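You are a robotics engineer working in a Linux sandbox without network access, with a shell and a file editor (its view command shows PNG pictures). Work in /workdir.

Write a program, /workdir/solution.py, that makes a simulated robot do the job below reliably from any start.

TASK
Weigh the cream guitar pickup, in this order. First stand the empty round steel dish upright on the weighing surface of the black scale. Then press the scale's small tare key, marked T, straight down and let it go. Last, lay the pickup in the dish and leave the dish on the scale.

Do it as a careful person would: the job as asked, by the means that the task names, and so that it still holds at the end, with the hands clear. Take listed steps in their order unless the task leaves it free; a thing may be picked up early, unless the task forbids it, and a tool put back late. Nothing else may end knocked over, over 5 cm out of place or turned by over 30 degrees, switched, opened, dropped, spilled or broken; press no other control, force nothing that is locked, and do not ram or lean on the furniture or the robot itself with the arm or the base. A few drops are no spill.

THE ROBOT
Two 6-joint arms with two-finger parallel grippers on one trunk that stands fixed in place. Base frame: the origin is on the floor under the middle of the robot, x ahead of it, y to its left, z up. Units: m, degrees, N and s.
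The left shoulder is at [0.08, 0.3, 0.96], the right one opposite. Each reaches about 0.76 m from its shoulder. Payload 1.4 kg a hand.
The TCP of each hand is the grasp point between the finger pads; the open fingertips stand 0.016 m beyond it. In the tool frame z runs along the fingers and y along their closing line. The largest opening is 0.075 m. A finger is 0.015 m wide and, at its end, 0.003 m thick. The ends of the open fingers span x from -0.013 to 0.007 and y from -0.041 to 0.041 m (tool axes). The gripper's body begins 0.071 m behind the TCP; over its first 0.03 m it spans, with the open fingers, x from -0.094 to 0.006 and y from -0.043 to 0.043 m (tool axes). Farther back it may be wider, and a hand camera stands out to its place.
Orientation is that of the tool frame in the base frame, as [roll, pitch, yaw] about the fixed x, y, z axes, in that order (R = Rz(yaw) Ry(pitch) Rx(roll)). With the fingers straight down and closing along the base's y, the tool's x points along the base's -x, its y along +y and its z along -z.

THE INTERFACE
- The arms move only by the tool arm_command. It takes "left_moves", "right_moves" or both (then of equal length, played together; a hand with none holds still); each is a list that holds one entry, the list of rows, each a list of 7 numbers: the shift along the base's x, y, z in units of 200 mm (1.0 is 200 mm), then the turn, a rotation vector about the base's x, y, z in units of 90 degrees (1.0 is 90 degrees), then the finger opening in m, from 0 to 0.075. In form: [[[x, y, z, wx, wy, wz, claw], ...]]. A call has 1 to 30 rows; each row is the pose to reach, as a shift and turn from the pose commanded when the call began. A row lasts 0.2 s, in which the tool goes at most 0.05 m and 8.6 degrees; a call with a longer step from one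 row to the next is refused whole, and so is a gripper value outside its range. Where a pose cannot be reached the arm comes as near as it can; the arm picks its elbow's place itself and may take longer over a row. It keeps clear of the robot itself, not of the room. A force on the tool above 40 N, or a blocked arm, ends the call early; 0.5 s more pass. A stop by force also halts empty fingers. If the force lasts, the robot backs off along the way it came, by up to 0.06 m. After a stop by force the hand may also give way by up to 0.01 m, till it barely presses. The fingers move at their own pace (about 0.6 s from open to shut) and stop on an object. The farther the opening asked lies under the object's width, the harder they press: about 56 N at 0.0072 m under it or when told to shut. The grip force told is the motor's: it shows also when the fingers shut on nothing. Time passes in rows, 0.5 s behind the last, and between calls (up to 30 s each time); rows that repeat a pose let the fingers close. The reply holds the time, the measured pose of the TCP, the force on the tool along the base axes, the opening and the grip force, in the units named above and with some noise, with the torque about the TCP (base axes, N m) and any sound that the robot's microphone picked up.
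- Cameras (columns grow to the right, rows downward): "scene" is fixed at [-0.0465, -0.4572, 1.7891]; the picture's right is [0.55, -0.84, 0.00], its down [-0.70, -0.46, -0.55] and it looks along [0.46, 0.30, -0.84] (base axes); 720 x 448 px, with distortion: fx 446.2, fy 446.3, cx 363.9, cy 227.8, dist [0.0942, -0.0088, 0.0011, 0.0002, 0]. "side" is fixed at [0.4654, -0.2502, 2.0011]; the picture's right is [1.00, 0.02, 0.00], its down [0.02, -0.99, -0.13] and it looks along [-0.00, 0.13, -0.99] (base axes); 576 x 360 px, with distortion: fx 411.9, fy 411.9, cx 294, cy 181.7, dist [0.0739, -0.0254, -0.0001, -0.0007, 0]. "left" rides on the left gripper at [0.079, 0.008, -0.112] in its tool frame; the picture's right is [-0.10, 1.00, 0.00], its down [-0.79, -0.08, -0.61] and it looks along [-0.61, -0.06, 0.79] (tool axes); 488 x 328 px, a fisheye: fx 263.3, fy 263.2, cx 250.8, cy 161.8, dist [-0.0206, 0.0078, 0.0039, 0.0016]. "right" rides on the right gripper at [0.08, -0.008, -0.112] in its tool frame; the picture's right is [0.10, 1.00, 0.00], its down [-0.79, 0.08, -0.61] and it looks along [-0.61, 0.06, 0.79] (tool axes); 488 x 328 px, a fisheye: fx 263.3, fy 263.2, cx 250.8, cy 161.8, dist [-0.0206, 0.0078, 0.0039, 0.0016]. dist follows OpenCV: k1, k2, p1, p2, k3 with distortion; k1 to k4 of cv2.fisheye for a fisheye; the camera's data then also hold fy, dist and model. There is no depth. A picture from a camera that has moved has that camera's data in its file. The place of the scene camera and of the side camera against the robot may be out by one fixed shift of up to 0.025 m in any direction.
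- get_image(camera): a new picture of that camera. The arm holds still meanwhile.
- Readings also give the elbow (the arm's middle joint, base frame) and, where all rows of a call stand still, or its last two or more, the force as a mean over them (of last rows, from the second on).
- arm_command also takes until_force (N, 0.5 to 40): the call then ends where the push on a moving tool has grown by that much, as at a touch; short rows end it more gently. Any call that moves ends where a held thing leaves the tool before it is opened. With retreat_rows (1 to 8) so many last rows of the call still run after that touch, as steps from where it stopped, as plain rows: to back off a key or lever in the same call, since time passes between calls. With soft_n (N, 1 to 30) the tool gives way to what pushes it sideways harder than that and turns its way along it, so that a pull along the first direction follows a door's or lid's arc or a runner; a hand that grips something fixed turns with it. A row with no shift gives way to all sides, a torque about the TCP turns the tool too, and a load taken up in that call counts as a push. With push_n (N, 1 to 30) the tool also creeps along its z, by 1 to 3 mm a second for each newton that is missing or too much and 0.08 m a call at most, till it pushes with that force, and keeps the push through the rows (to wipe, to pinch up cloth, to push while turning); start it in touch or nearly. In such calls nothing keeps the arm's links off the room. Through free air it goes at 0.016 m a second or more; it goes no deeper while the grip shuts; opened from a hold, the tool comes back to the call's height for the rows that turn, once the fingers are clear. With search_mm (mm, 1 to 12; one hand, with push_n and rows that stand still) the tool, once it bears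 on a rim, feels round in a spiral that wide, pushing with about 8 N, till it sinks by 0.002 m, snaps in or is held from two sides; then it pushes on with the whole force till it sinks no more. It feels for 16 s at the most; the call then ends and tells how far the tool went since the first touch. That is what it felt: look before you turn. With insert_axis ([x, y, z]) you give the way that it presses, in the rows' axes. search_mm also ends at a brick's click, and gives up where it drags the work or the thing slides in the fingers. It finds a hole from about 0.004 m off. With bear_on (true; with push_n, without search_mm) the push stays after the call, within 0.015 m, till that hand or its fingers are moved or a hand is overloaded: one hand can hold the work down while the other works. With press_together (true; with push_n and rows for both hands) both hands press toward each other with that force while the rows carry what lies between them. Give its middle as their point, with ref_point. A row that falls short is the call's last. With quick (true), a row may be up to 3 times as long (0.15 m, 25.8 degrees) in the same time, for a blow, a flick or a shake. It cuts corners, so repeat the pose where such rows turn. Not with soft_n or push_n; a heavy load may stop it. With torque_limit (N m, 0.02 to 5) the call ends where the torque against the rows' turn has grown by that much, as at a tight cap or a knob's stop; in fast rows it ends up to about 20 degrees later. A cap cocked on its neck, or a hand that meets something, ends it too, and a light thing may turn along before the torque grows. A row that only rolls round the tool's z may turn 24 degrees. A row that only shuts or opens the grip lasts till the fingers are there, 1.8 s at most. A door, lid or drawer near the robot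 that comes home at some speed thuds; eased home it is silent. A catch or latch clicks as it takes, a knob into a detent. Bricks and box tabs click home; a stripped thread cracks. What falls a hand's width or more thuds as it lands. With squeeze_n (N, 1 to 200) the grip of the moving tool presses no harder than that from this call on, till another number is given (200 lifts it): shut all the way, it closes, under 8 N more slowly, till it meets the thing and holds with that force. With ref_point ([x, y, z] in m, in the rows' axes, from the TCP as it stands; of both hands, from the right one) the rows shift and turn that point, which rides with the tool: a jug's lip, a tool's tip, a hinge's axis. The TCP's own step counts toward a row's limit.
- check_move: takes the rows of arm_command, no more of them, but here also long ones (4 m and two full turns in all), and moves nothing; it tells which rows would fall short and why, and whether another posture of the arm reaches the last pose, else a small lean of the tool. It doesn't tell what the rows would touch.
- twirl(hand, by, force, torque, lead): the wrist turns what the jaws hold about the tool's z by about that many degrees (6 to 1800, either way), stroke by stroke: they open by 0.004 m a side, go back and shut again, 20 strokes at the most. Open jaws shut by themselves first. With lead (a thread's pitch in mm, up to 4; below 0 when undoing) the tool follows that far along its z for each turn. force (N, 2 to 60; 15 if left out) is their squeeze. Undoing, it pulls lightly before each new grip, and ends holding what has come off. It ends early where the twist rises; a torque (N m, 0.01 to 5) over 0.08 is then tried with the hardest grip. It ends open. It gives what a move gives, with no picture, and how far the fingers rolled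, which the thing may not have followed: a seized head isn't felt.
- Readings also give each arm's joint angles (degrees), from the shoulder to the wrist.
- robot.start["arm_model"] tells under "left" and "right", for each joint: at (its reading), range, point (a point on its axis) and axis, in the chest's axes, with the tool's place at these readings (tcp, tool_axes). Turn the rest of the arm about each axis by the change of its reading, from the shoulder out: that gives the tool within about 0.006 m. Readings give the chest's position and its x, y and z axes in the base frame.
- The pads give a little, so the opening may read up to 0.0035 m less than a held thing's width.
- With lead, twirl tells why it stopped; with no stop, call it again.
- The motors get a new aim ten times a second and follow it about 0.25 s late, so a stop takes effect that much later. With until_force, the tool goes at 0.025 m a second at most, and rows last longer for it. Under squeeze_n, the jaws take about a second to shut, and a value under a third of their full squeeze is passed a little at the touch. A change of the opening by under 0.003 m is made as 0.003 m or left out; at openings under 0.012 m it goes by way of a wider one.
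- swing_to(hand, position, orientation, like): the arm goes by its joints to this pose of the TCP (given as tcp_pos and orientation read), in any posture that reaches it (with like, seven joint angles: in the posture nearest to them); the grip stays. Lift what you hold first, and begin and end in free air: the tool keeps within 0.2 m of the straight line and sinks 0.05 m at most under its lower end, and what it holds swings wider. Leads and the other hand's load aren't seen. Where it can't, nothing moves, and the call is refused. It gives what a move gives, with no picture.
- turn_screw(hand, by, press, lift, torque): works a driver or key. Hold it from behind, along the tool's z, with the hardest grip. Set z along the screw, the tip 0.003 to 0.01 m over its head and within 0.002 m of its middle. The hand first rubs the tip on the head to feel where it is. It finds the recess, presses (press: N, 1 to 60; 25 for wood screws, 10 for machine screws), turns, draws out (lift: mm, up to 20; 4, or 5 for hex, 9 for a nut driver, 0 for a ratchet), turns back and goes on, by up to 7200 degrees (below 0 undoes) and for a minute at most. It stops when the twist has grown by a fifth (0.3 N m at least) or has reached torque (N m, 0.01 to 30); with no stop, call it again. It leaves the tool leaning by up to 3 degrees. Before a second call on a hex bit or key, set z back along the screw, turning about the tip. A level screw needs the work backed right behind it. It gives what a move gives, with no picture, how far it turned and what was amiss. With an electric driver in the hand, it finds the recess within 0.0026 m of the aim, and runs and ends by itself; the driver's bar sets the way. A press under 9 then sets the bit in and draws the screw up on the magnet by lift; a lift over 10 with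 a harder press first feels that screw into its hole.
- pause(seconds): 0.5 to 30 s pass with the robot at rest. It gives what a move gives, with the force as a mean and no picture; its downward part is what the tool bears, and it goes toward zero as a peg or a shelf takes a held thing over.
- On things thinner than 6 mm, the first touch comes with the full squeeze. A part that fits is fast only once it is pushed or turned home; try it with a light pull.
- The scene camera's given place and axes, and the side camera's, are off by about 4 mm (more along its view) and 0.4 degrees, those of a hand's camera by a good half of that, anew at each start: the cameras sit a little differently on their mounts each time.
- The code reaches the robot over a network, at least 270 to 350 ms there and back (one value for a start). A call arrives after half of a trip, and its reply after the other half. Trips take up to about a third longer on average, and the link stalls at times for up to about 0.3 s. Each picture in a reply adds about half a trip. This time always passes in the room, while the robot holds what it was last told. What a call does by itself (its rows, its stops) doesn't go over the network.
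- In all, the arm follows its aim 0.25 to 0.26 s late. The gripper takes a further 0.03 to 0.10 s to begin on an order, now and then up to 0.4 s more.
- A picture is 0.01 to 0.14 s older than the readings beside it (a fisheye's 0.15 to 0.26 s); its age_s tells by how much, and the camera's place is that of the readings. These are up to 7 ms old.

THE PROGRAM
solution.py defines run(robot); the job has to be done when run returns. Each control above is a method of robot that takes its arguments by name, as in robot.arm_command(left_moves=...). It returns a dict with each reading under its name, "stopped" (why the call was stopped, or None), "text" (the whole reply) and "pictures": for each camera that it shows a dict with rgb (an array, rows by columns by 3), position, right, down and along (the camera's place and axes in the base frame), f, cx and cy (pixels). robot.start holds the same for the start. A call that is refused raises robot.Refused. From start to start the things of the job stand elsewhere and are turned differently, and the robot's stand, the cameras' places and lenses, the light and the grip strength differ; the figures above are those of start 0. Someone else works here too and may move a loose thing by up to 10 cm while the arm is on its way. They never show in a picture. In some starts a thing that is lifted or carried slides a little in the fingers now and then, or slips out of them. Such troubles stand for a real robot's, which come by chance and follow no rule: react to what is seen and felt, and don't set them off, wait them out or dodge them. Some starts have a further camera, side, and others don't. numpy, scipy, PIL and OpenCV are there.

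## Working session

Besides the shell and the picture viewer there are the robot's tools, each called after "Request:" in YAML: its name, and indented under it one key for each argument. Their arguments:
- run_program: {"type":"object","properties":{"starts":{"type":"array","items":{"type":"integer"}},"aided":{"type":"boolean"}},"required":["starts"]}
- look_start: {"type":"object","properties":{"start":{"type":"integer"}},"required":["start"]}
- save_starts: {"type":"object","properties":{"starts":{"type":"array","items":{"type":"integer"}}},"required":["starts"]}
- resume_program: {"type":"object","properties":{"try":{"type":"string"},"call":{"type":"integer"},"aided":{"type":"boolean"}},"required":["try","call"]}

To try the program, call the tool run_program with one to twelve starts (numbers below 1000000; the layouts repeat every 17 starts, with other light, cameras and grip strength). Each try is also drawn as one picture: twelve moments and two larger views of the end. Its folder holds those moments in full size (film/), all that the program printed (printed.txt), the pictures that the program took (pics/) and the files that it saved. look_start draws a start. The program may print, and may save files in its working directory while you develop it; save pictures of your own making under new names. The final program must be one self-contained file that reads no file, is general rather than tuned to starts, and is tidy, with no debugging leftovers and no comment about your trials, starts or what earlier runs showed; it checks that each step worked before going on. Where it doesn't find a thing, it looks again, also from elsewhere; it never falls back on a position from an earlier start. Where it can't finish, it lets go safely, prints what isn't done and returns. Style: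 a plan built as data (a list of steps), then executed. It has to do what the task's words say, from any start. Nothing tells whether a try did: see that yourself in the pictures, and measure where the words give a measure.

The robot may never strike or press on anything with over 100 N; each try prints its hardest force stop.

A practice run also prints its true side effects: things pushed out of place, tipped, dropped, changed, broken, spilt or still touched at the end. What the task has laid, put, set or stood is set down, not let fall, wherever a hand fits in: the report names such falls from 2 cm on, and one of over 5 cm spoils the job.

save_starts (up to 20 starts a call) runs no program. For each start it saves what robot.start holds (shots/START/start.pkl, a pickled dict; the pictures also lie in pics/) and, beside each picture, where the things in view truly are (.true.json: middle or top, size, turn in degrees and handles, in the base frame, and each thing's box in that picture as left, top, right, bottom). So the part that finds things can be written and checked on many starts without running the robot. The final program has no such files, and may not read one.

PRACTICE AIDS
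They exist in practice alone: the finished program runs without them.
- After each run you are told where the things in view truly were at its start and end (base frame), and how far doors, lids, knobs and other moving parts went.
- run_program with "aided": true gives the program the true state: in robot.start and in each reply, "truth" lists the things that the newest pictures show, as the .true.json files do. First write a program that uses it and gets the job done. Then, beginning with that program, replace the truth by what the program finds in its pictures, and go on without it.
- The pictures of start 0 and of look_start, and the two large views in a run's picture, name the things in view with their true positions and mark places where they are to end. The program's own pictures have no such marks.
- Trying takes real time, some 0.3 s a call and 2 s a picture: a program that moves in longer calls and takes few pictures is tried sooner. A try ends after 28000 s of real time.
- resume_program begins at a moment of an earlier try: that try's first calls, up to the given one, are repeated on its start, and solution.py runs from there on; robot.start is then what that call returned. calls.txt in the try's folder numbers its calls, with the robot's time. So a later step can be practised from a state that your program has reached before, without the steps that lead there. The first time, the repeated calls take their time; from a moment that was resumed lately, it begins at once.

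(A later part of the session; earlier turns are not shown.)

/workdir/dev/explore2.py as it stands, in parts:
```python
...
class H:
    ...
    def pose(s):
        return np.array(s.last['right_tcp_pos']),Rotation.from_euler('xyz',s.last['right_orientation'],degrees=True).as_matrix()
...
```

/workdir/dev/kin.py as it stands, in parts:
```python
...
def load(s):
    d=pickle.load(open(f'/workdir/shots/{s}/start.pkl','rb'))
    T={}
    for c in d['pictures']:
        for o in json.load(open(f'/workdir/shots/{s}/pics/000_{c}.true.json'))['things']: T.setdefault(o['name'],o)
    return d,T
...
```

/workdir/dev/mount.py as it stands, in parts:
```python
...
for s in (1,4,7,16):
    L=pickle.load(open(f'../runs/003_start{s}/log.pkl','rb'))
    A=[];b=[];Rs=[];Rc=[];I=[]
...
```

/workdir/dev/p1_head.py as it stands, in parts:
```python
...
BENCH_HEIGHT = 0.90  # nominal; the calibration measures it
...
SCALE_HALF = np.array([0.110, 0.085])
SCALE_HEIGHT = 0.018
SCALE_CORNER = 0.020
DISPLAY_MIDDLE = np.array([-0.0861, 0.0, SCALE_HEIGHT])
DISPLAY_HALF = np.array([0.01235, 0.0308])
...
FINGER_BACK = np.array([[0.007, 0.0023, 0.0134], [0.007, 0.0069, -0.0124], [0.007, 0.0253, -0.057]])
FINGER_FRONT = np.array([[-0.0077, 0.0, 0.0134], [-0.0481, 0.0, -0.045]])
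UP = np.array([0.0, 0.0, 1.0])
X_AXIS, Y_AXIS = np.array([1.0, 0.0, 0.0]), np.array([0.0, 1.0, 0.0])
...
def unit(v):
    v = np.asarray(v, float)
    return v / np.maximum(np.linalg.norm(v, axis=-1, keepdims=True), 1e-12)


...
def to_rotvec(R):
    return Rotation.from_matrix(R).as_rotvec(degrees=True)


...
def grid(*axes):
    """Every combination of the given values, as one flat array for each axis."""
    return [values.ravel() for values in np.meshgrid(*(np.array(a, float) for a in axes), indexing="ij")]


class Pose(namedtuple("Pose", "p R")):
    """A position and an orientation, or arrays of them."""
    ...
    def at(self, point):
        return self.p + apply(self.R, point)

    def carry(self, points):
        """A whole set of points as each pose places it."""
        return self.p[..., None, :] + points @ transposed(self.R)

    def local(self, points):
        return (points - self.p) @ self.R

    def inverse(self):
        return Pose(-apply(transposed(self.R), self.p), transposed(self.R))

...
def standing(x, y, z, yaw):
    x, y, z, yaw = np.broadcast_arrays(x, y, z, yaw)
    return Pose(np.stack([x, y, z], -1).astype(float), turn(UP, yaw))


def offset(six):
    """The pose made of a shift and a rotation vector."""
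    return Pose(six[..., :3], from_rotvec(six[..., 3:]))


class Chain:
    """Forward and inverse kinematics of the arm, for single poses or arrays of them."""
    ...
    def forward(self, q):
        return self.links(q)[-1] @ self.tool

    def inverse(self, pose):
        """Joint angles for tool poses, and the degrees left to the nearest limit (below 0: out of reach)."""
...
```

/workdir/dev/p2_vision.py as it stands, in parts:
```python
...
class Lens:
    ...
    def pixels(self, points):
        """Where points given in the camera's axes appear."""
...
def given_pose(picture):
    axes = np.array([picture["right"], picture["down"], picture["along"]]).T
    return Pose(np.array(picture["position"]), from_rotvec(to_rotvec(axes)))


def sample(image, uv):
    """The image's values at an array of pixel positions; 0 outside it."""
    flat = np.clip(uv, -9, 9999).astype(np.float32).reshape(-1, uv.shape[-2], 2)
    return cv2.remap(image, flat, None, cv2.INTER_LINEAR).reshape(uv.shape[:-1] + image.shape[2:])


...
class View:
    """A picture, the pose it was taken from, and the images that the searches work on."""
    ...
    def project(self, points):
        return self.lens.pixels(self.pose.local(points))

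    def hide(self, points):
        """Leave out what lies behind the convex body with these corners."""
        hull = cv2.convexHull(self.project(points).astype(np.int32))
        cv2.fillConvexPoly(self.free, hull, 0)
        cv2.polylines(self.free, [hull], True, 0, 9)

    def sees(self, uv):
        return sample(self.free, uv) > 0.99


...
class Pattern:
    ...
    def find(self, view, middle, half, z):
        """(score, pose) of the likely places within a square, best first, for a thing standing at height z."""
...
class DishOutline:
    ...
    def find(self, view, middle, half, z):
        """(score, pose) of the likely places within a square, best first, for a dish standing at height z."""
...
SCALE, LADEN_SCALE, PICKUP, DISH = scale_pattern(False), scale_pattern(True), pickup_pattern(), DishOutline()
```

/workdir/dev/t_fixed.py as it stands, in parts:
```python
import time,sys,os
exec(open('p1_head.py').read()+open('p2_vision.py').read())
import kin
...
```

View /workdir/start0/pics/000_scene.png

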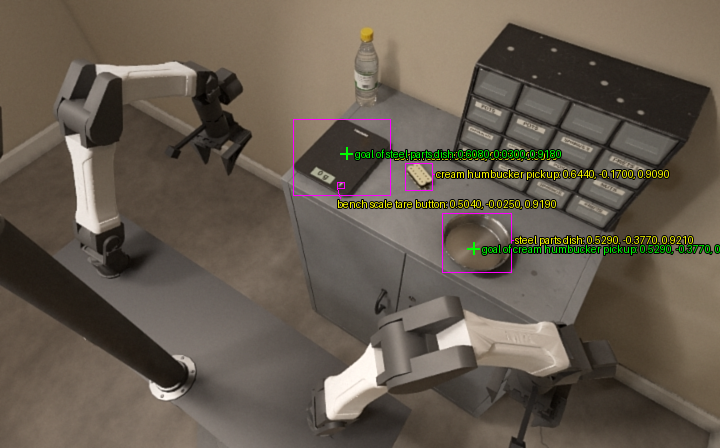

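```bash
cd /workdir; ls runs runs/002_start0 runs/003_start1 runs/003_start1/pics; cat dev/sheet.py; cat dev/cam.py; cat solution.py | tail -40; python3 - <<'E'
import sys; sys.path.insert(0,'dev')
import kin,numpy as np
for s in range(17):
    d,T=kin.load(s)
    g=lambda n:(np.round(T[n].get('centre',T[n].get('top')),3)[:2].tolist(),T[n].get('yaw',T[n].get('turn'))) if n in T else None
    print(s,g('bench scale pan'),g('steel parts dish'),g('cream humbucker pickup'),d['right_tcp_pos'],d['left_tcp_pos'])
print(T.keys()); print(T['cream humbucker pickup']); print(d.keys())
E
```

```text
runs:
002_start0
003_start1
003_start16
003_start4
003_start7

runs/002_start0:
calls.txt
film
film.png
log.pkl
pics
printed.txt
solution.py

runs/003_start1:
calls.txt
film
film.png
log.pkl
pics
printed.txt
solution.py

runs/003_start1/pics:
000_left.json
000_left.png
000_right.json
000_right.png
000_scene.json
000_scene.png
000_side.json
000_side.png
005_right.json
005_right.png
007_right.json
007_right.png
010_right.json
010_right.png
012_right.json
012_right.png
015_right.json
015_right.png
017_right.json
017_right.png
020_right.json
020_right.png
022_right.json
022_right.png
025_right.json
025_right.png
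028_right.json
028_right.png
030_right.json
030_right.png
033_right.json
033_right.png
035_right.json
035_right.png
038_right.json
038_right.png
040_right.json
040_right.png
043_right.json
043_right.png
import cv2,sys,glob,numpy as np,os
def sheet(files,out,cols=4,k=1.0,g=1.0):
    ims=[]
    for f in files:
        im=cv2.imread(f) if isinstance(f,str) else f
        if g!=1: im=(255*(im/255.)**g).astype(np.uint8)
        if ims: im=cv2.resize(im,ims[0].shape[1::-1],interpolation=cv2.INTER_AREA)
        elif k!=1: im=cv2.resize(im,None,fx=k,fy=k,interpolation=cv2.INTER_AREA if k<1 else cv2.INTER_CUBIC)
        if isinstance(f,str): cv2.putText(im,os.path.basename(f)[:-4],(5,15),0,0.5,(0,255,255),1)
        ims.append(im)
    while len(ims)%cols: ims.append(np.zeros_like(ims[0]))
    cv2.imwrite(out,np.vstack([np.hstack(ims[i:i+cols]) for i in range(0,len(ims),cols)]))
if __name__=='__main__':
    sheet(sys.argv[4:],sys.argv[1],int(sys.argv[2]),float(sys.argv[3]))
import numpy as np, cv2
from scipy.spatial.transform import Rotation as Rot
class Cam:
    def __init__(s,d):
        s.rgb=d.get('rgb'); s.p=np.array(d['position'],float)
        s.R=Rot.from_matrix(np.array([d['right'],d['down'],d['along']],float).T).as_matrix()
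        s.f=np.array([d['f'],d.get('fy',d['f'])]); s.c=np.array([d['cx'],d['cy']]); s.k=np.array(d.get('dist',[0]*5),float); s.fish=d.get('model')=='fisheye'
    def project(s,P):
        X=(np.asarray(P,float)-s.p)@s.R
        if s.fish:
            r=np.hypot(X[...,0],X[...,1])+1e-12; t=np.arctan2(r,X[...,2]); t2=t*t; k=s.k
            m=X[...,:2]*(t*(1+t2*(k[0]+t2*(k[1]+t2*(k[2]+t2*k[3]))))/r)[...,None]
        else:
            z=np.maximum(X[...,2],1e-3); x=X[...,0]/z; y=X[...,1]/z; r2=np.minimum(x*x+y*y,2); k=s.k
            g=1+r2*(k[0]+r2*(k[1]+r2*k[4]))
            m=np.stack([x*g+2*k[2]*x*y+k[3]*(r2+2*x*x),y*g+k[2]*(r2+2*y*y)+2*k[3]*x*y],-1)
        return m*s.f+s.c
    def rays(s,uv):
        uv=np.asarray(uv,float).reshape(-1,1,2); K=np.array([[s.f[0],0,s.c[0]],[0,s.f[1],s.c[1]],[0,0,1]])
        m=(cv2.fisheye.undistortPoints(uv,K,s.k[:4]) if s.fish else cv2.undistortPoints(uv,K,s.k)).reshape(-1,2)
        d=np.c_[m,np.ones(len(m))]@s.R.T
        return d/np.linalg.norm(d,axis=1)[:,None]
    def onplane(s,uv,z):
        d=s.rays(uv); return s.p+d*((z-s.p[2])/d[:,2])[:,None]
    def ortho(s,x0,x1,y0,y1,z,res,img=None):
        X,Y=np.meshgrid(np.arange(x0,x1,res),np.arange(y1,y0,-res))
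        uv=s.project(np.stack([X,Y,np.full_like(X,z)],-1)).astype(np.float32)
        return cv2.remap(s.rgb if img is None else img,uv[...,0],uv[...,1],cv2.INTER_CUBIC)
def rrect(a,b,r,n=8):
    P=[]
    for k,(sx,sy) in enumerate(((1,1),(-1,1),(-1,-1),(1,-1))):
        for t in np.linspace(k*np.pi/2,(k+1)*np.pi/2,n): P.append([sx*(a-r)+r*np.cos(t),sy*(b-r)+r*np.sin(t)])
    return np.array(P)
        rows=[[*((p-p0)/.2),*(Rotation.from_matrix(R@R0.T).as_rotvec(degrees=True)/90),s.gap] for p,R in zip(P,Rs)]
        rows+=[rows[-1]]*hold
        s.last=s.r.arm_command(right_moves=[[[float(v) for v in r] for r in rows]],**kw)
        p1,R1=s.pose()
        extra=[l for l in s.last['text'].split('\n') if not l.startswith(('left_','right_','chest','time','right joints'))]
        print('go',np.round(P[-1],3),'err',np.round((p1-P[-1])*1e3,1),np.round(Rotation.from_matrix(R1@Rs[-1].T).as_rotvec(degrees=True),1),'F',s.last['right_ft_force'],'gap',s.last['right_finger_gap'],s.last['stopped'],extra)
    def go(s,p,R=None,gap=None,hold=1,joint=True,step=.03,**kw):
        p0,R0=s.pose(); p=np.array(p,float)
        if R is None: R=R0
        if gap is not None: s.gap=gap
        q0,_=s.ch.inverse(p0,R0); q1,m=s.ch.inverse(p,R)
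        n=int(min(29-hold,max(1,np.ceil(np.linalg.norm(p-p0)/step),np.ceil(Rotation.from_matrix(R@R0.T).magnitude()/np.radians(6)))))
        t=np.arange(1,n+1)[:,None]/n
        P,Rs=s.ch.forward(q0+t*(q1-q0))
        if not joint: P=p0+t*(p-p0)
        else: P[:,2]=np.maximum(P[:,2],p0[2]+t[:,0]*(p[2]-p0[2]))
        s.send(P,Rs,hold,**kw)
    def snap(s,tag,cams=('right',)):
        for c in cams:
            r=s.r.get_image(camera=c)
            s.log.append((tag,c,r,s.last))
    def save(s):
        pickle.dump(s.log,open('log.pkl','wb'))
def run(robot):
    h=H(robot); rng=np.random.default_rng(int(robot.start['right_tcp_pos'][0]*1e4))
    p,R=h.pose(); h.go(p+[0,0,0.11],joint=False)
    p=[.42,-.35,1.03]; h.go(p,ori(p,15,0))
    key=np.array(h.T['bench scale tare button']['centre']); disp=key+[0,.055,0]
    n=0; last=0
    while n<16:
        p=key+rng.uniform([-.12,-.16,.07],[.08,.1,.14]); roll=rng.uniform(-110,110); R=ori(p,rng.uniform(5,42),roll,rng.uniform(-12,12))
        q,m=h.ch.inverse(p,R)
        if m<4 or abs(roll-last)>100: continue
        ok=True
        for pt in (disp,disp+[.09,0,0]):
            X=R.T@(pt-p)-[.08,-.008,-.112]; u=X@[.1,1,0]; v=X@[-.79,.08,-.61]; w=X@[-.61,.06,.79]
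            ok&=abs(np.degrees(np.arctan2(u,w)))<36 and -28<np.degrees(np.arctan2(v,w))<(-9 if pt is disp else 5)
        if not ok or (p+R@[.08,0,-.112])[2]<.99: continue
        h.go(p,R); h.snap('scale'); n+=1; last=roll
    h.save()
0 ([0.608, 0.03], -90.0) ([0.529, -0.377], -102.0) ([0.644, -0.17], 64.0) [0.2683, -0.5846, 0.8854] [0.3977, 0.3007, 0.8853]
1 ([0.608, 0.016], -90.0) ([0.636, -0.367], -14.0) ([0.687, -0.21], 98.0) [0.267, -0.5876, 0.8882] [0.3981, 0.2997, 0.8861]
2 ([0.608, -0.138], -90.0) ([0.537, -0.456], 104.0) ([0.596, -0.29], -56.0) [0.2054, -0.6205, 0.8855] [0.397, 0.2998, 0.8851]
3 ([0.608, 0.019], -90.0) ([0.589, -0.345], 10.0) ([0.532, -0.194], 104.0) [0.2643, -0.5854, 0.8852] [0.3973, 0.3006, 0.8854]
4 ([0.572, -0.02], -90.0) ([0.614, -0.358], 29.0) ([0.501, -0.218], 178.0) [0.2508, -0.5997, 0.8827] [0.3971, 0.2998, 0.8852]
5 ([0.608, 0.012], -90.0) ([0.557, -0.399], 123.0) ([0.625, -0.155], 149.0) [0.266, -0.5865, 0.8776] [0.3974, 0.2999, 0.8844]
6 ([0.608, 0.014], -90.0) ([0.628, -0.339], -91.0) ([0.692, -0.163], -100.0) [0.3984, -0.3007, 0.885] [0.3975, 0.3023, 0.8868]
7 ([0.608, -0.061], -90.0) ([0.524, -0.393], -161.0) ([0.571, -0.197], -154.0) [0.2382, -0.6027, 0.8863] [0.3941, 0.3005, 0.8905]
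8 ([0.603, -0.07], -90.0) ([0.654, -0.394], -20.0) ([0.64, -0.206], -145.0) [0.2451, -0.6026, 0.8817] [0.3993, 0.3011, 0.8853]
9 ([0.608, -0.073], -90.0) ([0.523, -0.419], -44.0) ([0.514, -0.241], -161.0) [0.224, -0.6094, 0.8866] [0.3986, 0.3029, 0.8854]
10 ([0.608, -0.116], -90.0) ([0.568, -0.487], 156.0) ([0.535, -0.326], 26.0) [0.1995, -0.6211, 0.8823] [0.3976, 0.3001, 0.8853]
11 ([0.608, 0.014], -90.0) ([0.553, -0.414], 30.0) ([0.573, -0.165], -174.0) [0.258, -0.5891, 0.8863] [0.3979, 0.3015, 0.8853]
12 ([0.608, 0.031], -90.0) ([0.612, -0.409], 99.0) ([0.586, -0.236], -18.0) [0.2609, -0.5945, 0.8856] [0.3942, 0.3001, 0.8915]
13 ([0.608, 0.013], -90.0) ([0.632, -0.316], -16.0) ([0.676, -0.15], -32.0) [0.3976, -0.3024, 0.8845] [0.3986, 0.2971, 0.8848]
14 ([0.608, -0.062], -90.0) ([0.628, -0.487], 10.0) ([0.628, -0.232], -87.0) [0.2316, -0.609, 0.8831] [0.3939, 0.2978, 0.8911]
15 ([0.608, 0.011], -90.0) ([0.629, -0.303], -45.0) ([0.694, -0.154], -167.0) [0.3981, -0.2998, 0.8844] [0.3963, 0.3025, 0.8858]
16 ([0.664, -0.02], -90.0) ([0.57, -0.362], -96.0) ([0.693, -0.285], 90.0) [0.2538, -0.5979, 0.8885] [0.3978, 0.301, 0.8869]
dict_keys(['steel parts dish', 'bench scale pan', 'bench scale tare button', 'cream humbucker pickup', 'parts dish', 'bench scale'])
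{'name': 'cream humbucker pickup', 'centre': [0.693, -0.285, 0.909], 'size': [0.083, 0.036, 0.018], 'yaw': 90.0, 'tilt': 0, 'foot_top_z': [0.9, 0.918], 'box': [447, 325, 477, 372]}
dict_keys(['stopped', 'text', 'time', 'left_tcp_pos', 'left_orientation', 'left_ft_force', 'left_ft_torque', 'left_finger_gap', 'left_grasp_force', 'left_joint angles', 'left_elbow', 'right_tcp_pos', 'right_orientation', 'right_ft_force', 'right_ft_torque', 'right_finger_gap', 'right_grasp_force', 'right_joint angles', 'right_elbow', 'chest position', 'chest axes', 'pictures', 'arm_model'])
```

```bash
cd /workdir/dev; cat > p3_calibration.py <<'E'


# ---------------------------------------------------------------- calibration

Edges = namedtuple("Edges", "points tangents bright")  # bright: the direction toward the lighter side


def edges_along(lines, fractions):
    """Edge points on straight lines, each line given as (start, end, direction of the lighter side)."""
    rows = [(a + t * (b - a), unit(b - a), bright) for a, b, bright in lines for t in fractions]
    return Edges(*np.array(rows, float).transpose(1, 0, 2))


def box_sides(middle, half, corner, outward):
    """The four straight sides of a level box with round corners."""
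    lines = []
    for across, along in ((X_AXIS, Y_AXIS), (Y_AXIS, X_AXIS), (-X_AXIS, Y_AXIS), (-Y_AXIS, X_AXIS)):
        centre, reach = middle + across * np.append(half, 0), along * np.append(half - corner, 0)
        lines.append((centre - reach, centre + reach, outward * across))
    return lines


def finger_edges(opening):
    lines = []
    for side in (-1, 1):
        back, front = ((c + Y_AXIS * opening / 2) * [1, side, 1] for c in (FINGER_BACK, FINGER_FRONT))
        outward = side * Y_AXIS
        lines += [(back[0], back[1], outward), (back[1], back[2], outward), (front[0], front[1], -outward)]
    return edges_along(lines, np.linspace(0.12, 0.75, 7))


DISPLAY_EDGES = edges_along(box_sides(DISPLAY_MIDDLE, DISPLAY_HALF, 0.003, -1), np.linspace(0, 1, 9))
OUTLINE_EDGES = edges_along(box_sides(UP * SCALE_HEIGHT, SCALE_HALF, SCALE_CORNER, 1), np.linspace(0, 1, 16))


def find_edges(view, placed, edges, reach):
    """Search some pixels across each edge; returns the pixels, the normals and which edges were found."""
    uv = view.lens.pixels(placed.at(edges.points))
    tangent = unit(view.lens.pixels(placed.at(edges.points + 1e-3 * edges.tangents)) - uv)
    normal = tangent[:, ::-1] * [-1, 1]
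    lighter = view.lens.pixels(placed.at(edges.points + 1e-3 * edges.bright)) - uv
    normal *= np.sign((lighter * normal).sum(-1, keepdims=True))
    steps = np.arange(-reach, reach + 0.01, 0.25)
    across = uv[:, None] + steps[:, None] * normal[:, None]
    profile = np.mean([sample(view.grey, across + k * tangent[:, None]) for k in (-1.5, 0, 1.5)], axis=0)
    slope = cv2.GaussianBlur(np.gradient(profile, 0.25, axis=1), (0, 0), 2, sigmaY=0.01)
    best = slope.argmax(1)
    uv = uv + steps[best, None] * normal
    return uv, normal, (slope.max(1) > 4) & (best > 0) & (best < len(steps) - 1) & view.sees(uv)


class Calibration:
    """A Kalman filter for what lies between the arm's readings and what its camera sees.

    Its state: the joints' offsets, the error of the camera's mount, the scale's x, y, z and yaw,
    and the slack that the offsets leave unexplained in the present posture.
    """

    JOINTS, MOUNT, SCALE, SLACK = slice(0, 6), slice(6, 12), slice(12, 16), slice(16, 22)
    SPREAD = np.array([1.5] * 6 + [0.003] * 3 + [0.3] * 3 + [0.05, 0.05, 0.004, 20] + [0.001] * 3 + [0.25] * 3)
    PIXEL_NOISE = 0.6

    def __init__(self, chain, mount):
        self.chain, self.given_mount = chain, mount
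        self.state = np.zeros(len(self.SPREAD))
        self.state[self.SCALE] = [0, 0, BENCH_HEIGHT, 0]
        self.covariance = np.diag(self.SPREAD ** 2)

    def mount(self, state):
        return self.given_mount @ offset(state[..., self.MOUNT])

    def tool(self, joints, state):
        return self.chain.forward(joints + state[..., self.JOINTS]) @ offset(state[..., self.SLACK])

    def camera(self, joints, state):
        return self.tool(joints, state) @ self.mount(state)

    def scale(self, state):
        return standing(*np.moveaxis(state[..., self.SCALE], -1, 0))

    def forget(self, part, value):
        """Begin anew with a part of the state."""
        part = np.arange(len(self.state))[part]
        self.state[part] = value
        self.covariance[part, :] = self.covariance[:, part] = 0
        self.covariance[part, part] = self.SPREAD[part] ** 2

    def fit(self, view, placed, rounds, state):
        """Match edges to the picture; placed(state) gives their frame in the camera's axes.

        Returns the new state, its covariance and the number of edge points that agree with it.
        """
        prior, steps = np.linalg.inv(self.covariance), self.SPREAD * 1e-3
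        for edges, reach in rounds:
            uv, normal, found = find_edges(view, placed(state), edges, reach)
            for _ in range(4):
                trials = placed(state + np.vstack([0 * steps, np.diag(steps)]))
                misses = ((view.lens.pixels(trials.carry(edges.points)) - uv) * normal).sum(-1)
                miss, slopes = misses[0], (misses[1:] - misses[0]) / steps[:, None]
                weighted = slopes * found / (1 + (miss / max(0.5, reach / 5)) ** 2) / self.PIXEL_NOISE ** 2
                information = prior + weighted @ slopes.T
                state = state - np.linalg.solve(information, weighted @ miss + prior @ (state - self.state))
        return state, np.linalg.inv(information), int((found & (np.abs(miss) < 1)).sum())

    def learn_mount(self, view, opening):
        """The outline of the open fingers tells how the camera sits on the hand."""
        edges = finger_edges(opening)
        state, covariance, agreeing = self.fit(view, lambda s: self.mount(s).inverse(),
                                               [(edges, reach) for reach in (8, 5, 3, 2)], self.state)
        if agreeing > 0.6 * len(edges.points):
            self.state, self.covariance = state, covariance
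        return agreeing > 0.6 * len(edges.points)

    def learn_scale(self, view, joints, guess):
        """Match the scale's display and outline, which lie about at the guess; tells whether that worked."""
        eye = guess.local(view.pose.p)
        averted = ((OUTLINE_EDGES.points - eye) * OUTLINE_EDGES.bright).sum(-1) > 0.01
        both = Edges(*(np.vstack([a, b[averted]]) for a, b in zip(DISPLAY_EDGES, OUTLINE_EDGES)))
        rounds = [(DISPLAY_EDGES, 6), (DISPLAY_EDGES, 4)] + [(both, reach) for reach in (14, 8, 4, 2)]
        start = self.state.copy()
        start[self.SCALE] = [*guess.p, guess.yaw]
        moved = copy.deepcopy(self)
        moved.forget(self.SCALE.start + np.array([0, 1, 3]), [*guess.p[:2], guess.yaw])
        for belief in (self, moved):
            state, covariance, agreeing = belief.fit(
                view, lambda s: self.camera(joints, s).inverse() @ self.scale(s), rounds, start)
            change = state - belief.state
            if agreeing >= 30 and change @ np.linalg.solve(belief.covariance, change) < 40:
                self.state, self.covariance = state, covariance
                return True
        return False
E
cat > t_cal.py <<'E'
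import time,sys,os,pickle
exec(open('p1_head.py').read()+open('p2_vision.py').read()+open('p3_calibration.py').read())
import kin
np.set_printoptions(linewidth=220,suppress=True,precision=2)
def read(r): return Pose(np.array(r['right_tcp_pos']),Rotation.from_euler('xyz',r['right_orientation'],degrees=True).as_matrix())
def parts(gap):
    out=[]
    for s in (-1,1):
        c=np.array([[.007,0,.016],[.007,.003,.016],[-.006,0,.016],[.007,.007,-.0124],[.007,0,-.057],[-.056,0,-.057],[-.056,.008,-.057]]); out.append((c+[0,gap/2,0])*[1,s,1])
        c=np.array([[.007,.007,-.0124],[.007,0,-.0124],[-.025,0,-.0124],[.007,.0253,-.057],[.007,0,-.057],[-.056,0,-.057],[-.056,.02,-.057]]); out.append((c+[0,gap/2,0])*[1,s,1])
    out.append(np.stack(grid([-.094,.006],[-.06,.06],[-.057,-.10]),-1)); return out
for s in (1,4,7,16):
    L=pickle.load(open(f'../runs/003_start{s}/log.pkl','rb')); d,T=kin.load(s); ch=Chain(d)
    pic=d['pictures']['right']; cal=Calibration(ch,read(d).inverse()@given_pose(pic))
    print(s,cal.learn_mount(View(pic),d['right_finger_gap']),cal.state[6:9]*1e3,cal.state[9:12],np.sqrt(np.diag(cal.covariance))[6:12]*[1e3,1e3,1e3,1,1,1],(cal.mount(cal.state).p)*1e3)
    tr=np.array(T['bench scale']['centre'])
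    for k,(tag,_,r,last) in enumerate(L[:9]):
        t0=time.time(); q=ch.inverse(read(last))[0]; cal.forget(cal.SLACK,0)
        v=View(r['pictures']['right'],cal.camera(q,cal.state)); tool=cal.tool(q,cal.state)
        for c in parts(.075): v.hide(tool.carry(c))
        H=SCALE.find(v,tr+[-.086,0,0],.08,cal.state[14]); 
        if not H: print('none'); continue
        ok=cal.learn_scale(v,q,H[0][1]); t1=cal.tool(q,cal.state)
        line=f'{H[0][0]:.2f} {ok} move {(t1.p-tool.p)*1e3} {to_rotvec(t1.R@tool.R.T)} scale {(cal.state[12:15]-[tr[0],tr[1],.9])*1e3} {cal.state[15]:.1f} q {cal.state[:6]} {time.time()-t0:.1f}s'
        v.pose=cal.camera(q,cal.state)
        for nm,f in (('cream humbucker pickup',PICKUP),('steel parts dish',DISH)):
            c=np.array(T[nm]['centre'])
            if v.sees(v.project(c[None]))[0]:
                H=f.find(v,c,.1,cal.state[14])
                if H: line+=f' {nm[:5]} {H[0][0]:.2f}/{H[1][0] if len(H)>1 else 0:.2f} {(H[0][1].p-c)[:2]*1e3}'
        print(line)
E
python3 t_cal.py
```

```text
1 True [1.23 1.08 0.09] [0.1  0.17 0.26] [0.75 0.52 0.65 0.23 0.27 0.2 ] [  77.2    -6.81 -112.6 ]
0.86 True move [-3.57  2.38 -6.94] [ 1.1   1.96 -0.04] scale [-2.71 14.57 -0.16] 0.9 q [-0.06  0.32  0.28  0.37 -1.53  1.31] 0.8s
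0.83 True move [-5.11 -2.43  3.12] [ 0.18  0.04 -0.16] scale [-5.37  8.89  1.02] 0.6 q [-0.17 -0.83  1.06  0.73 -1.53  1.48] 0.6s cream 0.84/0.54 [-2.11  9.78]
0.87 True move [ 1.14  0.61 -0.75] [ 0.06  0.01 -0.05] scale [-5.92 10.94  1.04] 1.0 q [-0.16 -0.7   1.05  0.54 -1.69  1.41] 0.6s
0.82 True move [ 0.23  0.53 -0.81] [ 0.01  0.05 -0.01] scale [-4.67 10.07  1.25] 0.8 q [-0.17 -0.61  1.04  0.4  -1.64  1.55] 0.7s cream 0.83/0.55 [-4.85 11.9 ]
0.82 True move [-0.93  1.12  0.32] [-0.02  0.03  0.39] scale [-5.32 10.63  1.14] 1.1 q [-0.21 -0.61  1.07  0.42 -1.86  1.26] 0.6s cream 0.83/0.00 [-3.78 12.05]
0.88 True move [-0.89 -1.05  0.86] [-0.41  0.03 -0.5 ] scale [-6.88  8.88  0.55] 0.9 q [-0.14 -1.05  1.59  0.41 -1.59  1.52] 0.7s
0.90 True move [ 0.25  0.12 -0.25] [-0.06  0.16 -0.63] scale [-4.9   5.67  1.07] 0.3 q [-0.22 -1.06  1.56  0.42 -1.3   1.98] 0.7s
0.77 True move [ 0.24 -0.03  0.05] [ 0.03  0.01 -0.02] scale [-5.25  6.14  1.31] 0.3 q [-0.15 -1.07  1.52  0.46 -1.28  2.05] 0.8s cream 0.82/0.51 [-5.66  6.75]
0.67 True move [ 0.82 -1.9  -0.94] [-0.41  0.18 -0.47] scale [-3.35  5.31  1.91] -0.0 q [-0.24 -0.76  1.    0.71 -1.16  2.24] 0.6s
4 True [2.76 0.86 3.01] [-0.18  0.07 -0.1 ] [0.74 0.49 0.59 0.22 0.27 0.19] [  77.82   -6.46 -110.65]
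0.76 True move [ 2.87 -1.9   1.4 ] [-0.65 -1.   -0.05] scale [ 7.52 -4.78  0.27] -2.2 q [-0.02 -0.09 -0.09 -0.25  0.93 -0.55] 0.5s cream 0.79/0.56 [-0.66 -4.12]
0.79 True move [-2.46  0.93  0.3 ] [-0.18 -0.03  1.81] scale [ 5.04 -0.89  0.79] -0.7 q [-0.06 -0.49  0.17 -0.14  0.03 -1.99] 0.5s cream 0.86/0.47 [ 4.17 -1.75] steel 0.43/0.30 [ 1.52 -5.06]
0.87 True move [ 2.73  0.08 -1.92] [ 0.07 -0.12  0.48] scale [4.86 2.47 0.2 ] 0.2 q [-0.25 -0.18  0.2  -0.6  -0.47 -2.67] 0.6s cream 0.91/0.49 [4.1  2.68]
0.74 True move [-0.68 -0.21  0.3 ] [-0.04  0.11 -0.18] scale [4.49 1.   0.64] -0.1 q [-0.26 -0.31  0.24 -0.44 -0.35 -2.52] 0.3s cream 0.69/0.46 [ 3.46 -1.01] steel 0.41/0.16 [ 3.05 -1.62]
0.88 True move [ 0.6  -0.37  1.19] [ 0.08 -0.17 -0.08] scale [3.68 0.42 1.27] -0.1 q [-0.29 -0.5   0.35 -0.47 -0.37 -2.53] 0.4s
0.81 True move [-0.56 -0.38  0.6 ] [-0.14  0.01 -0.22] scale [ 3.9  -0.22  1.22] -0.2 q [-0.31 -0.51  0.31 -0.37 -0.29 -2.46] 0.7s cream 0.80/0.45 [ 3.06 -0.95]
0.88 True move [ 1.63 -0.03 -0.91] [-0.04  0.08  0.04] scale [3.83 0.41 0.66] -0.0 q [-0.31 -0.44  0.37 -0.51 -0.35 -2.53] 0.5s
0.84 True move [-0.32 -1.12  0.44] [-0.19 -0.18 -0.18] scale [3.5  0.3  1.03] -0.1 q [-0.26 -0.49  0.35 -0.42 -0.26 -2.42] 0.3s cream 0.78/0.42 [2.08 0.33]
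0.85 True move [-0.56  0.17 -0.39] [-0.11  0.09  0.04] scale [ 3.86 -0.14  0.71] -0.3 q [-0.27 -0.46  0.36 -0.43 -0.2  -2.37] 0.4s
7 True [2.36 3.31 0.42] [-0.04  0.14  0.13] [0.75 0.47 0.55 0.21 0.27 0.18] [  78.43   -5.62 -113.77]
0.73 True move [2.22 0.88 6.57] [ 0.82 -0.95 -0.15] scale [7.35 3.33 0.08] -0.3 q [-0.1  -0.43 -0.38 -0.43 -0.08  0.12] 0.5s
0.89 True move [ 0.89  1.43 -0.06] [ 0.19 -0.16  0.23] scale [8.23 4.4  0.58] 0.0 q [-0.1  -0.29 -0.43 -0.72 -0.23 -0.05] 0.5s
0.84 True move [ 0.89  0.29 -1.87] [-0.07  0.07 -0.46] scale [8.7  2.07 0.62] -0.6 q [-0.03 -0.14 -0.33 -0.98  0.18  0.38] 0.5s
0.88 True move [-0.41 -0.12  0.72] [-0.03 -0.06 -0.19] scale [8.31 2.07 0.63] -0.4 q [-0.02 -0.23 -0.27 -0.94  0.21  0.39] 0.8s steel 0.28/0.18 [ 4.47 -1.87]
0.82 True move [-0.87 -0.47 -0.52] [-0.18  0.08 -0.25] scale [8.53 0.95 0.16] -0.5 q [-0.08 -0.27 -0.14 -0.95  0.28  0.4 ] 0.5s cream 0.65/0.64 [ 4.02 -1.92]
0.83 True move [-1.02  0.17  0.24] [ 0.15 -0.01 -0.09] scale [ 9.04 -0.44  0.08] -0.7 q [-0.18 -0.34 -0.02 -1.04  0.29  0.46] 0.5s cream 0.71/0.55 [ 7.9  -1.35]
0.66 True move [-1.26  0.22 -0.15] [ 0.16 -0.18  0.39] scale [ 8.29 -0.46  0.51] -0.5 q [-0.21 -0.55  0.18 -1.06  0.15  0.33] 0.5s cream 0.85/0.36 [ 8.28 -0.87] steel 0.45/0.26 [ 6.1  -1.06]
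0.83 True move [ 0.23 -0.1   0.13] [0.02 0.03 0.16] scale [7.35 0.43 0.49] -0.4 q [-0.13 -0.63  0.29 -1.08  0.1   0.29] 0.6s
0.84 True move [-0.34  0.44  0.5 ] [-0.09  0.08 -0.33] scale [ 8.06 -1.26  0.36] -0.6 q [-0.24 -0.62  0.29 -1.06  0.19  0.38] 0.7s cream 0.82/0.47 [ 6.33 -2.45]
16 True [0.22 3.05 3.32] [-0.18  0.11  0.17] [0.74 0.48 0.59 0.22 0.27 0.19] [  76.29   -7.23 -111.15]
0.82 True move [-1.2   3.62 -2.15] [ 1.46  0.88 -0.09] scale [ 1.67 11.39  0.62] 0.7 q [-0.08  0.19  0.06 -0.32 -1.36  0.96] 0.6s
0.88 True move [-3.24 -0.84  2.44] [ 0.2  -0.15 -0.01] scale [-1.24  7.92  1.71] 0.8 q [-0.18 -0.79  1.11 -0.5  -1.47  0.96] 0.5s steel 0.46/0.27 [2.95 5.77]
0.85 True move [-0.11  0.35 -0.14] [-0.49  0.35  0.1 ] scale [-1.5   7.89  0.38] 1.2 q [-0.25 -0.6   0.84 -0.11 -1.5   0.6 ] 0.7s
0.89 True move [-0.97 -1.11  1.37] [-0.22  0.24 -0.71] scale [-1.72  3.41  1.13] 0.6 q [-0.32 -1.    1.08  0.14 -1.18  1.04] 0.5s
0.86 True move [ 0.3   0.22 -0.35] [ 0.1  -0.    0.11] scale [-1.58  3.73  1.04] 0.6 q [-0.32 -0.94  1.05  0.1  -1.23  1.01] 0.5s steel 0.36/0.23 [ 3.83 -4.3 ]
0.90 True move [-0.   -0.78 -0.  ] [-0.21 -0.07 -0.3 ] scale [-1.27  3.2   1.5 ] 0.5 q [-0.32 -0.93  0.94  0.21 -1.12  1.11] 0.5s
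0.85 True move [ 2.22  0.11 -4.13] [0.11 0.25 0.22] scale [1.25 4.95 0.23] 0.6 q [-0.41 -0.16  0.25  0.17 -1.32  1.  ] 0.7s
0.85 True move [-0.77 -0.68  0.06] [-0.05 -0.17  0.04] scale [1.69 3.96 0.92] 0.4 q [-0.47 -0.2   0.18  0.25 -1.27  1.05] 0.5s
0.87 True move [-0.75 -0.97 -0.02] [-0.01  0.02 -0.02] scale [1.8  2.88 1.35] 0.3 q [-0.54 -0.3   0.23  0.3  -1.25  1.1 ] 0.5s
```

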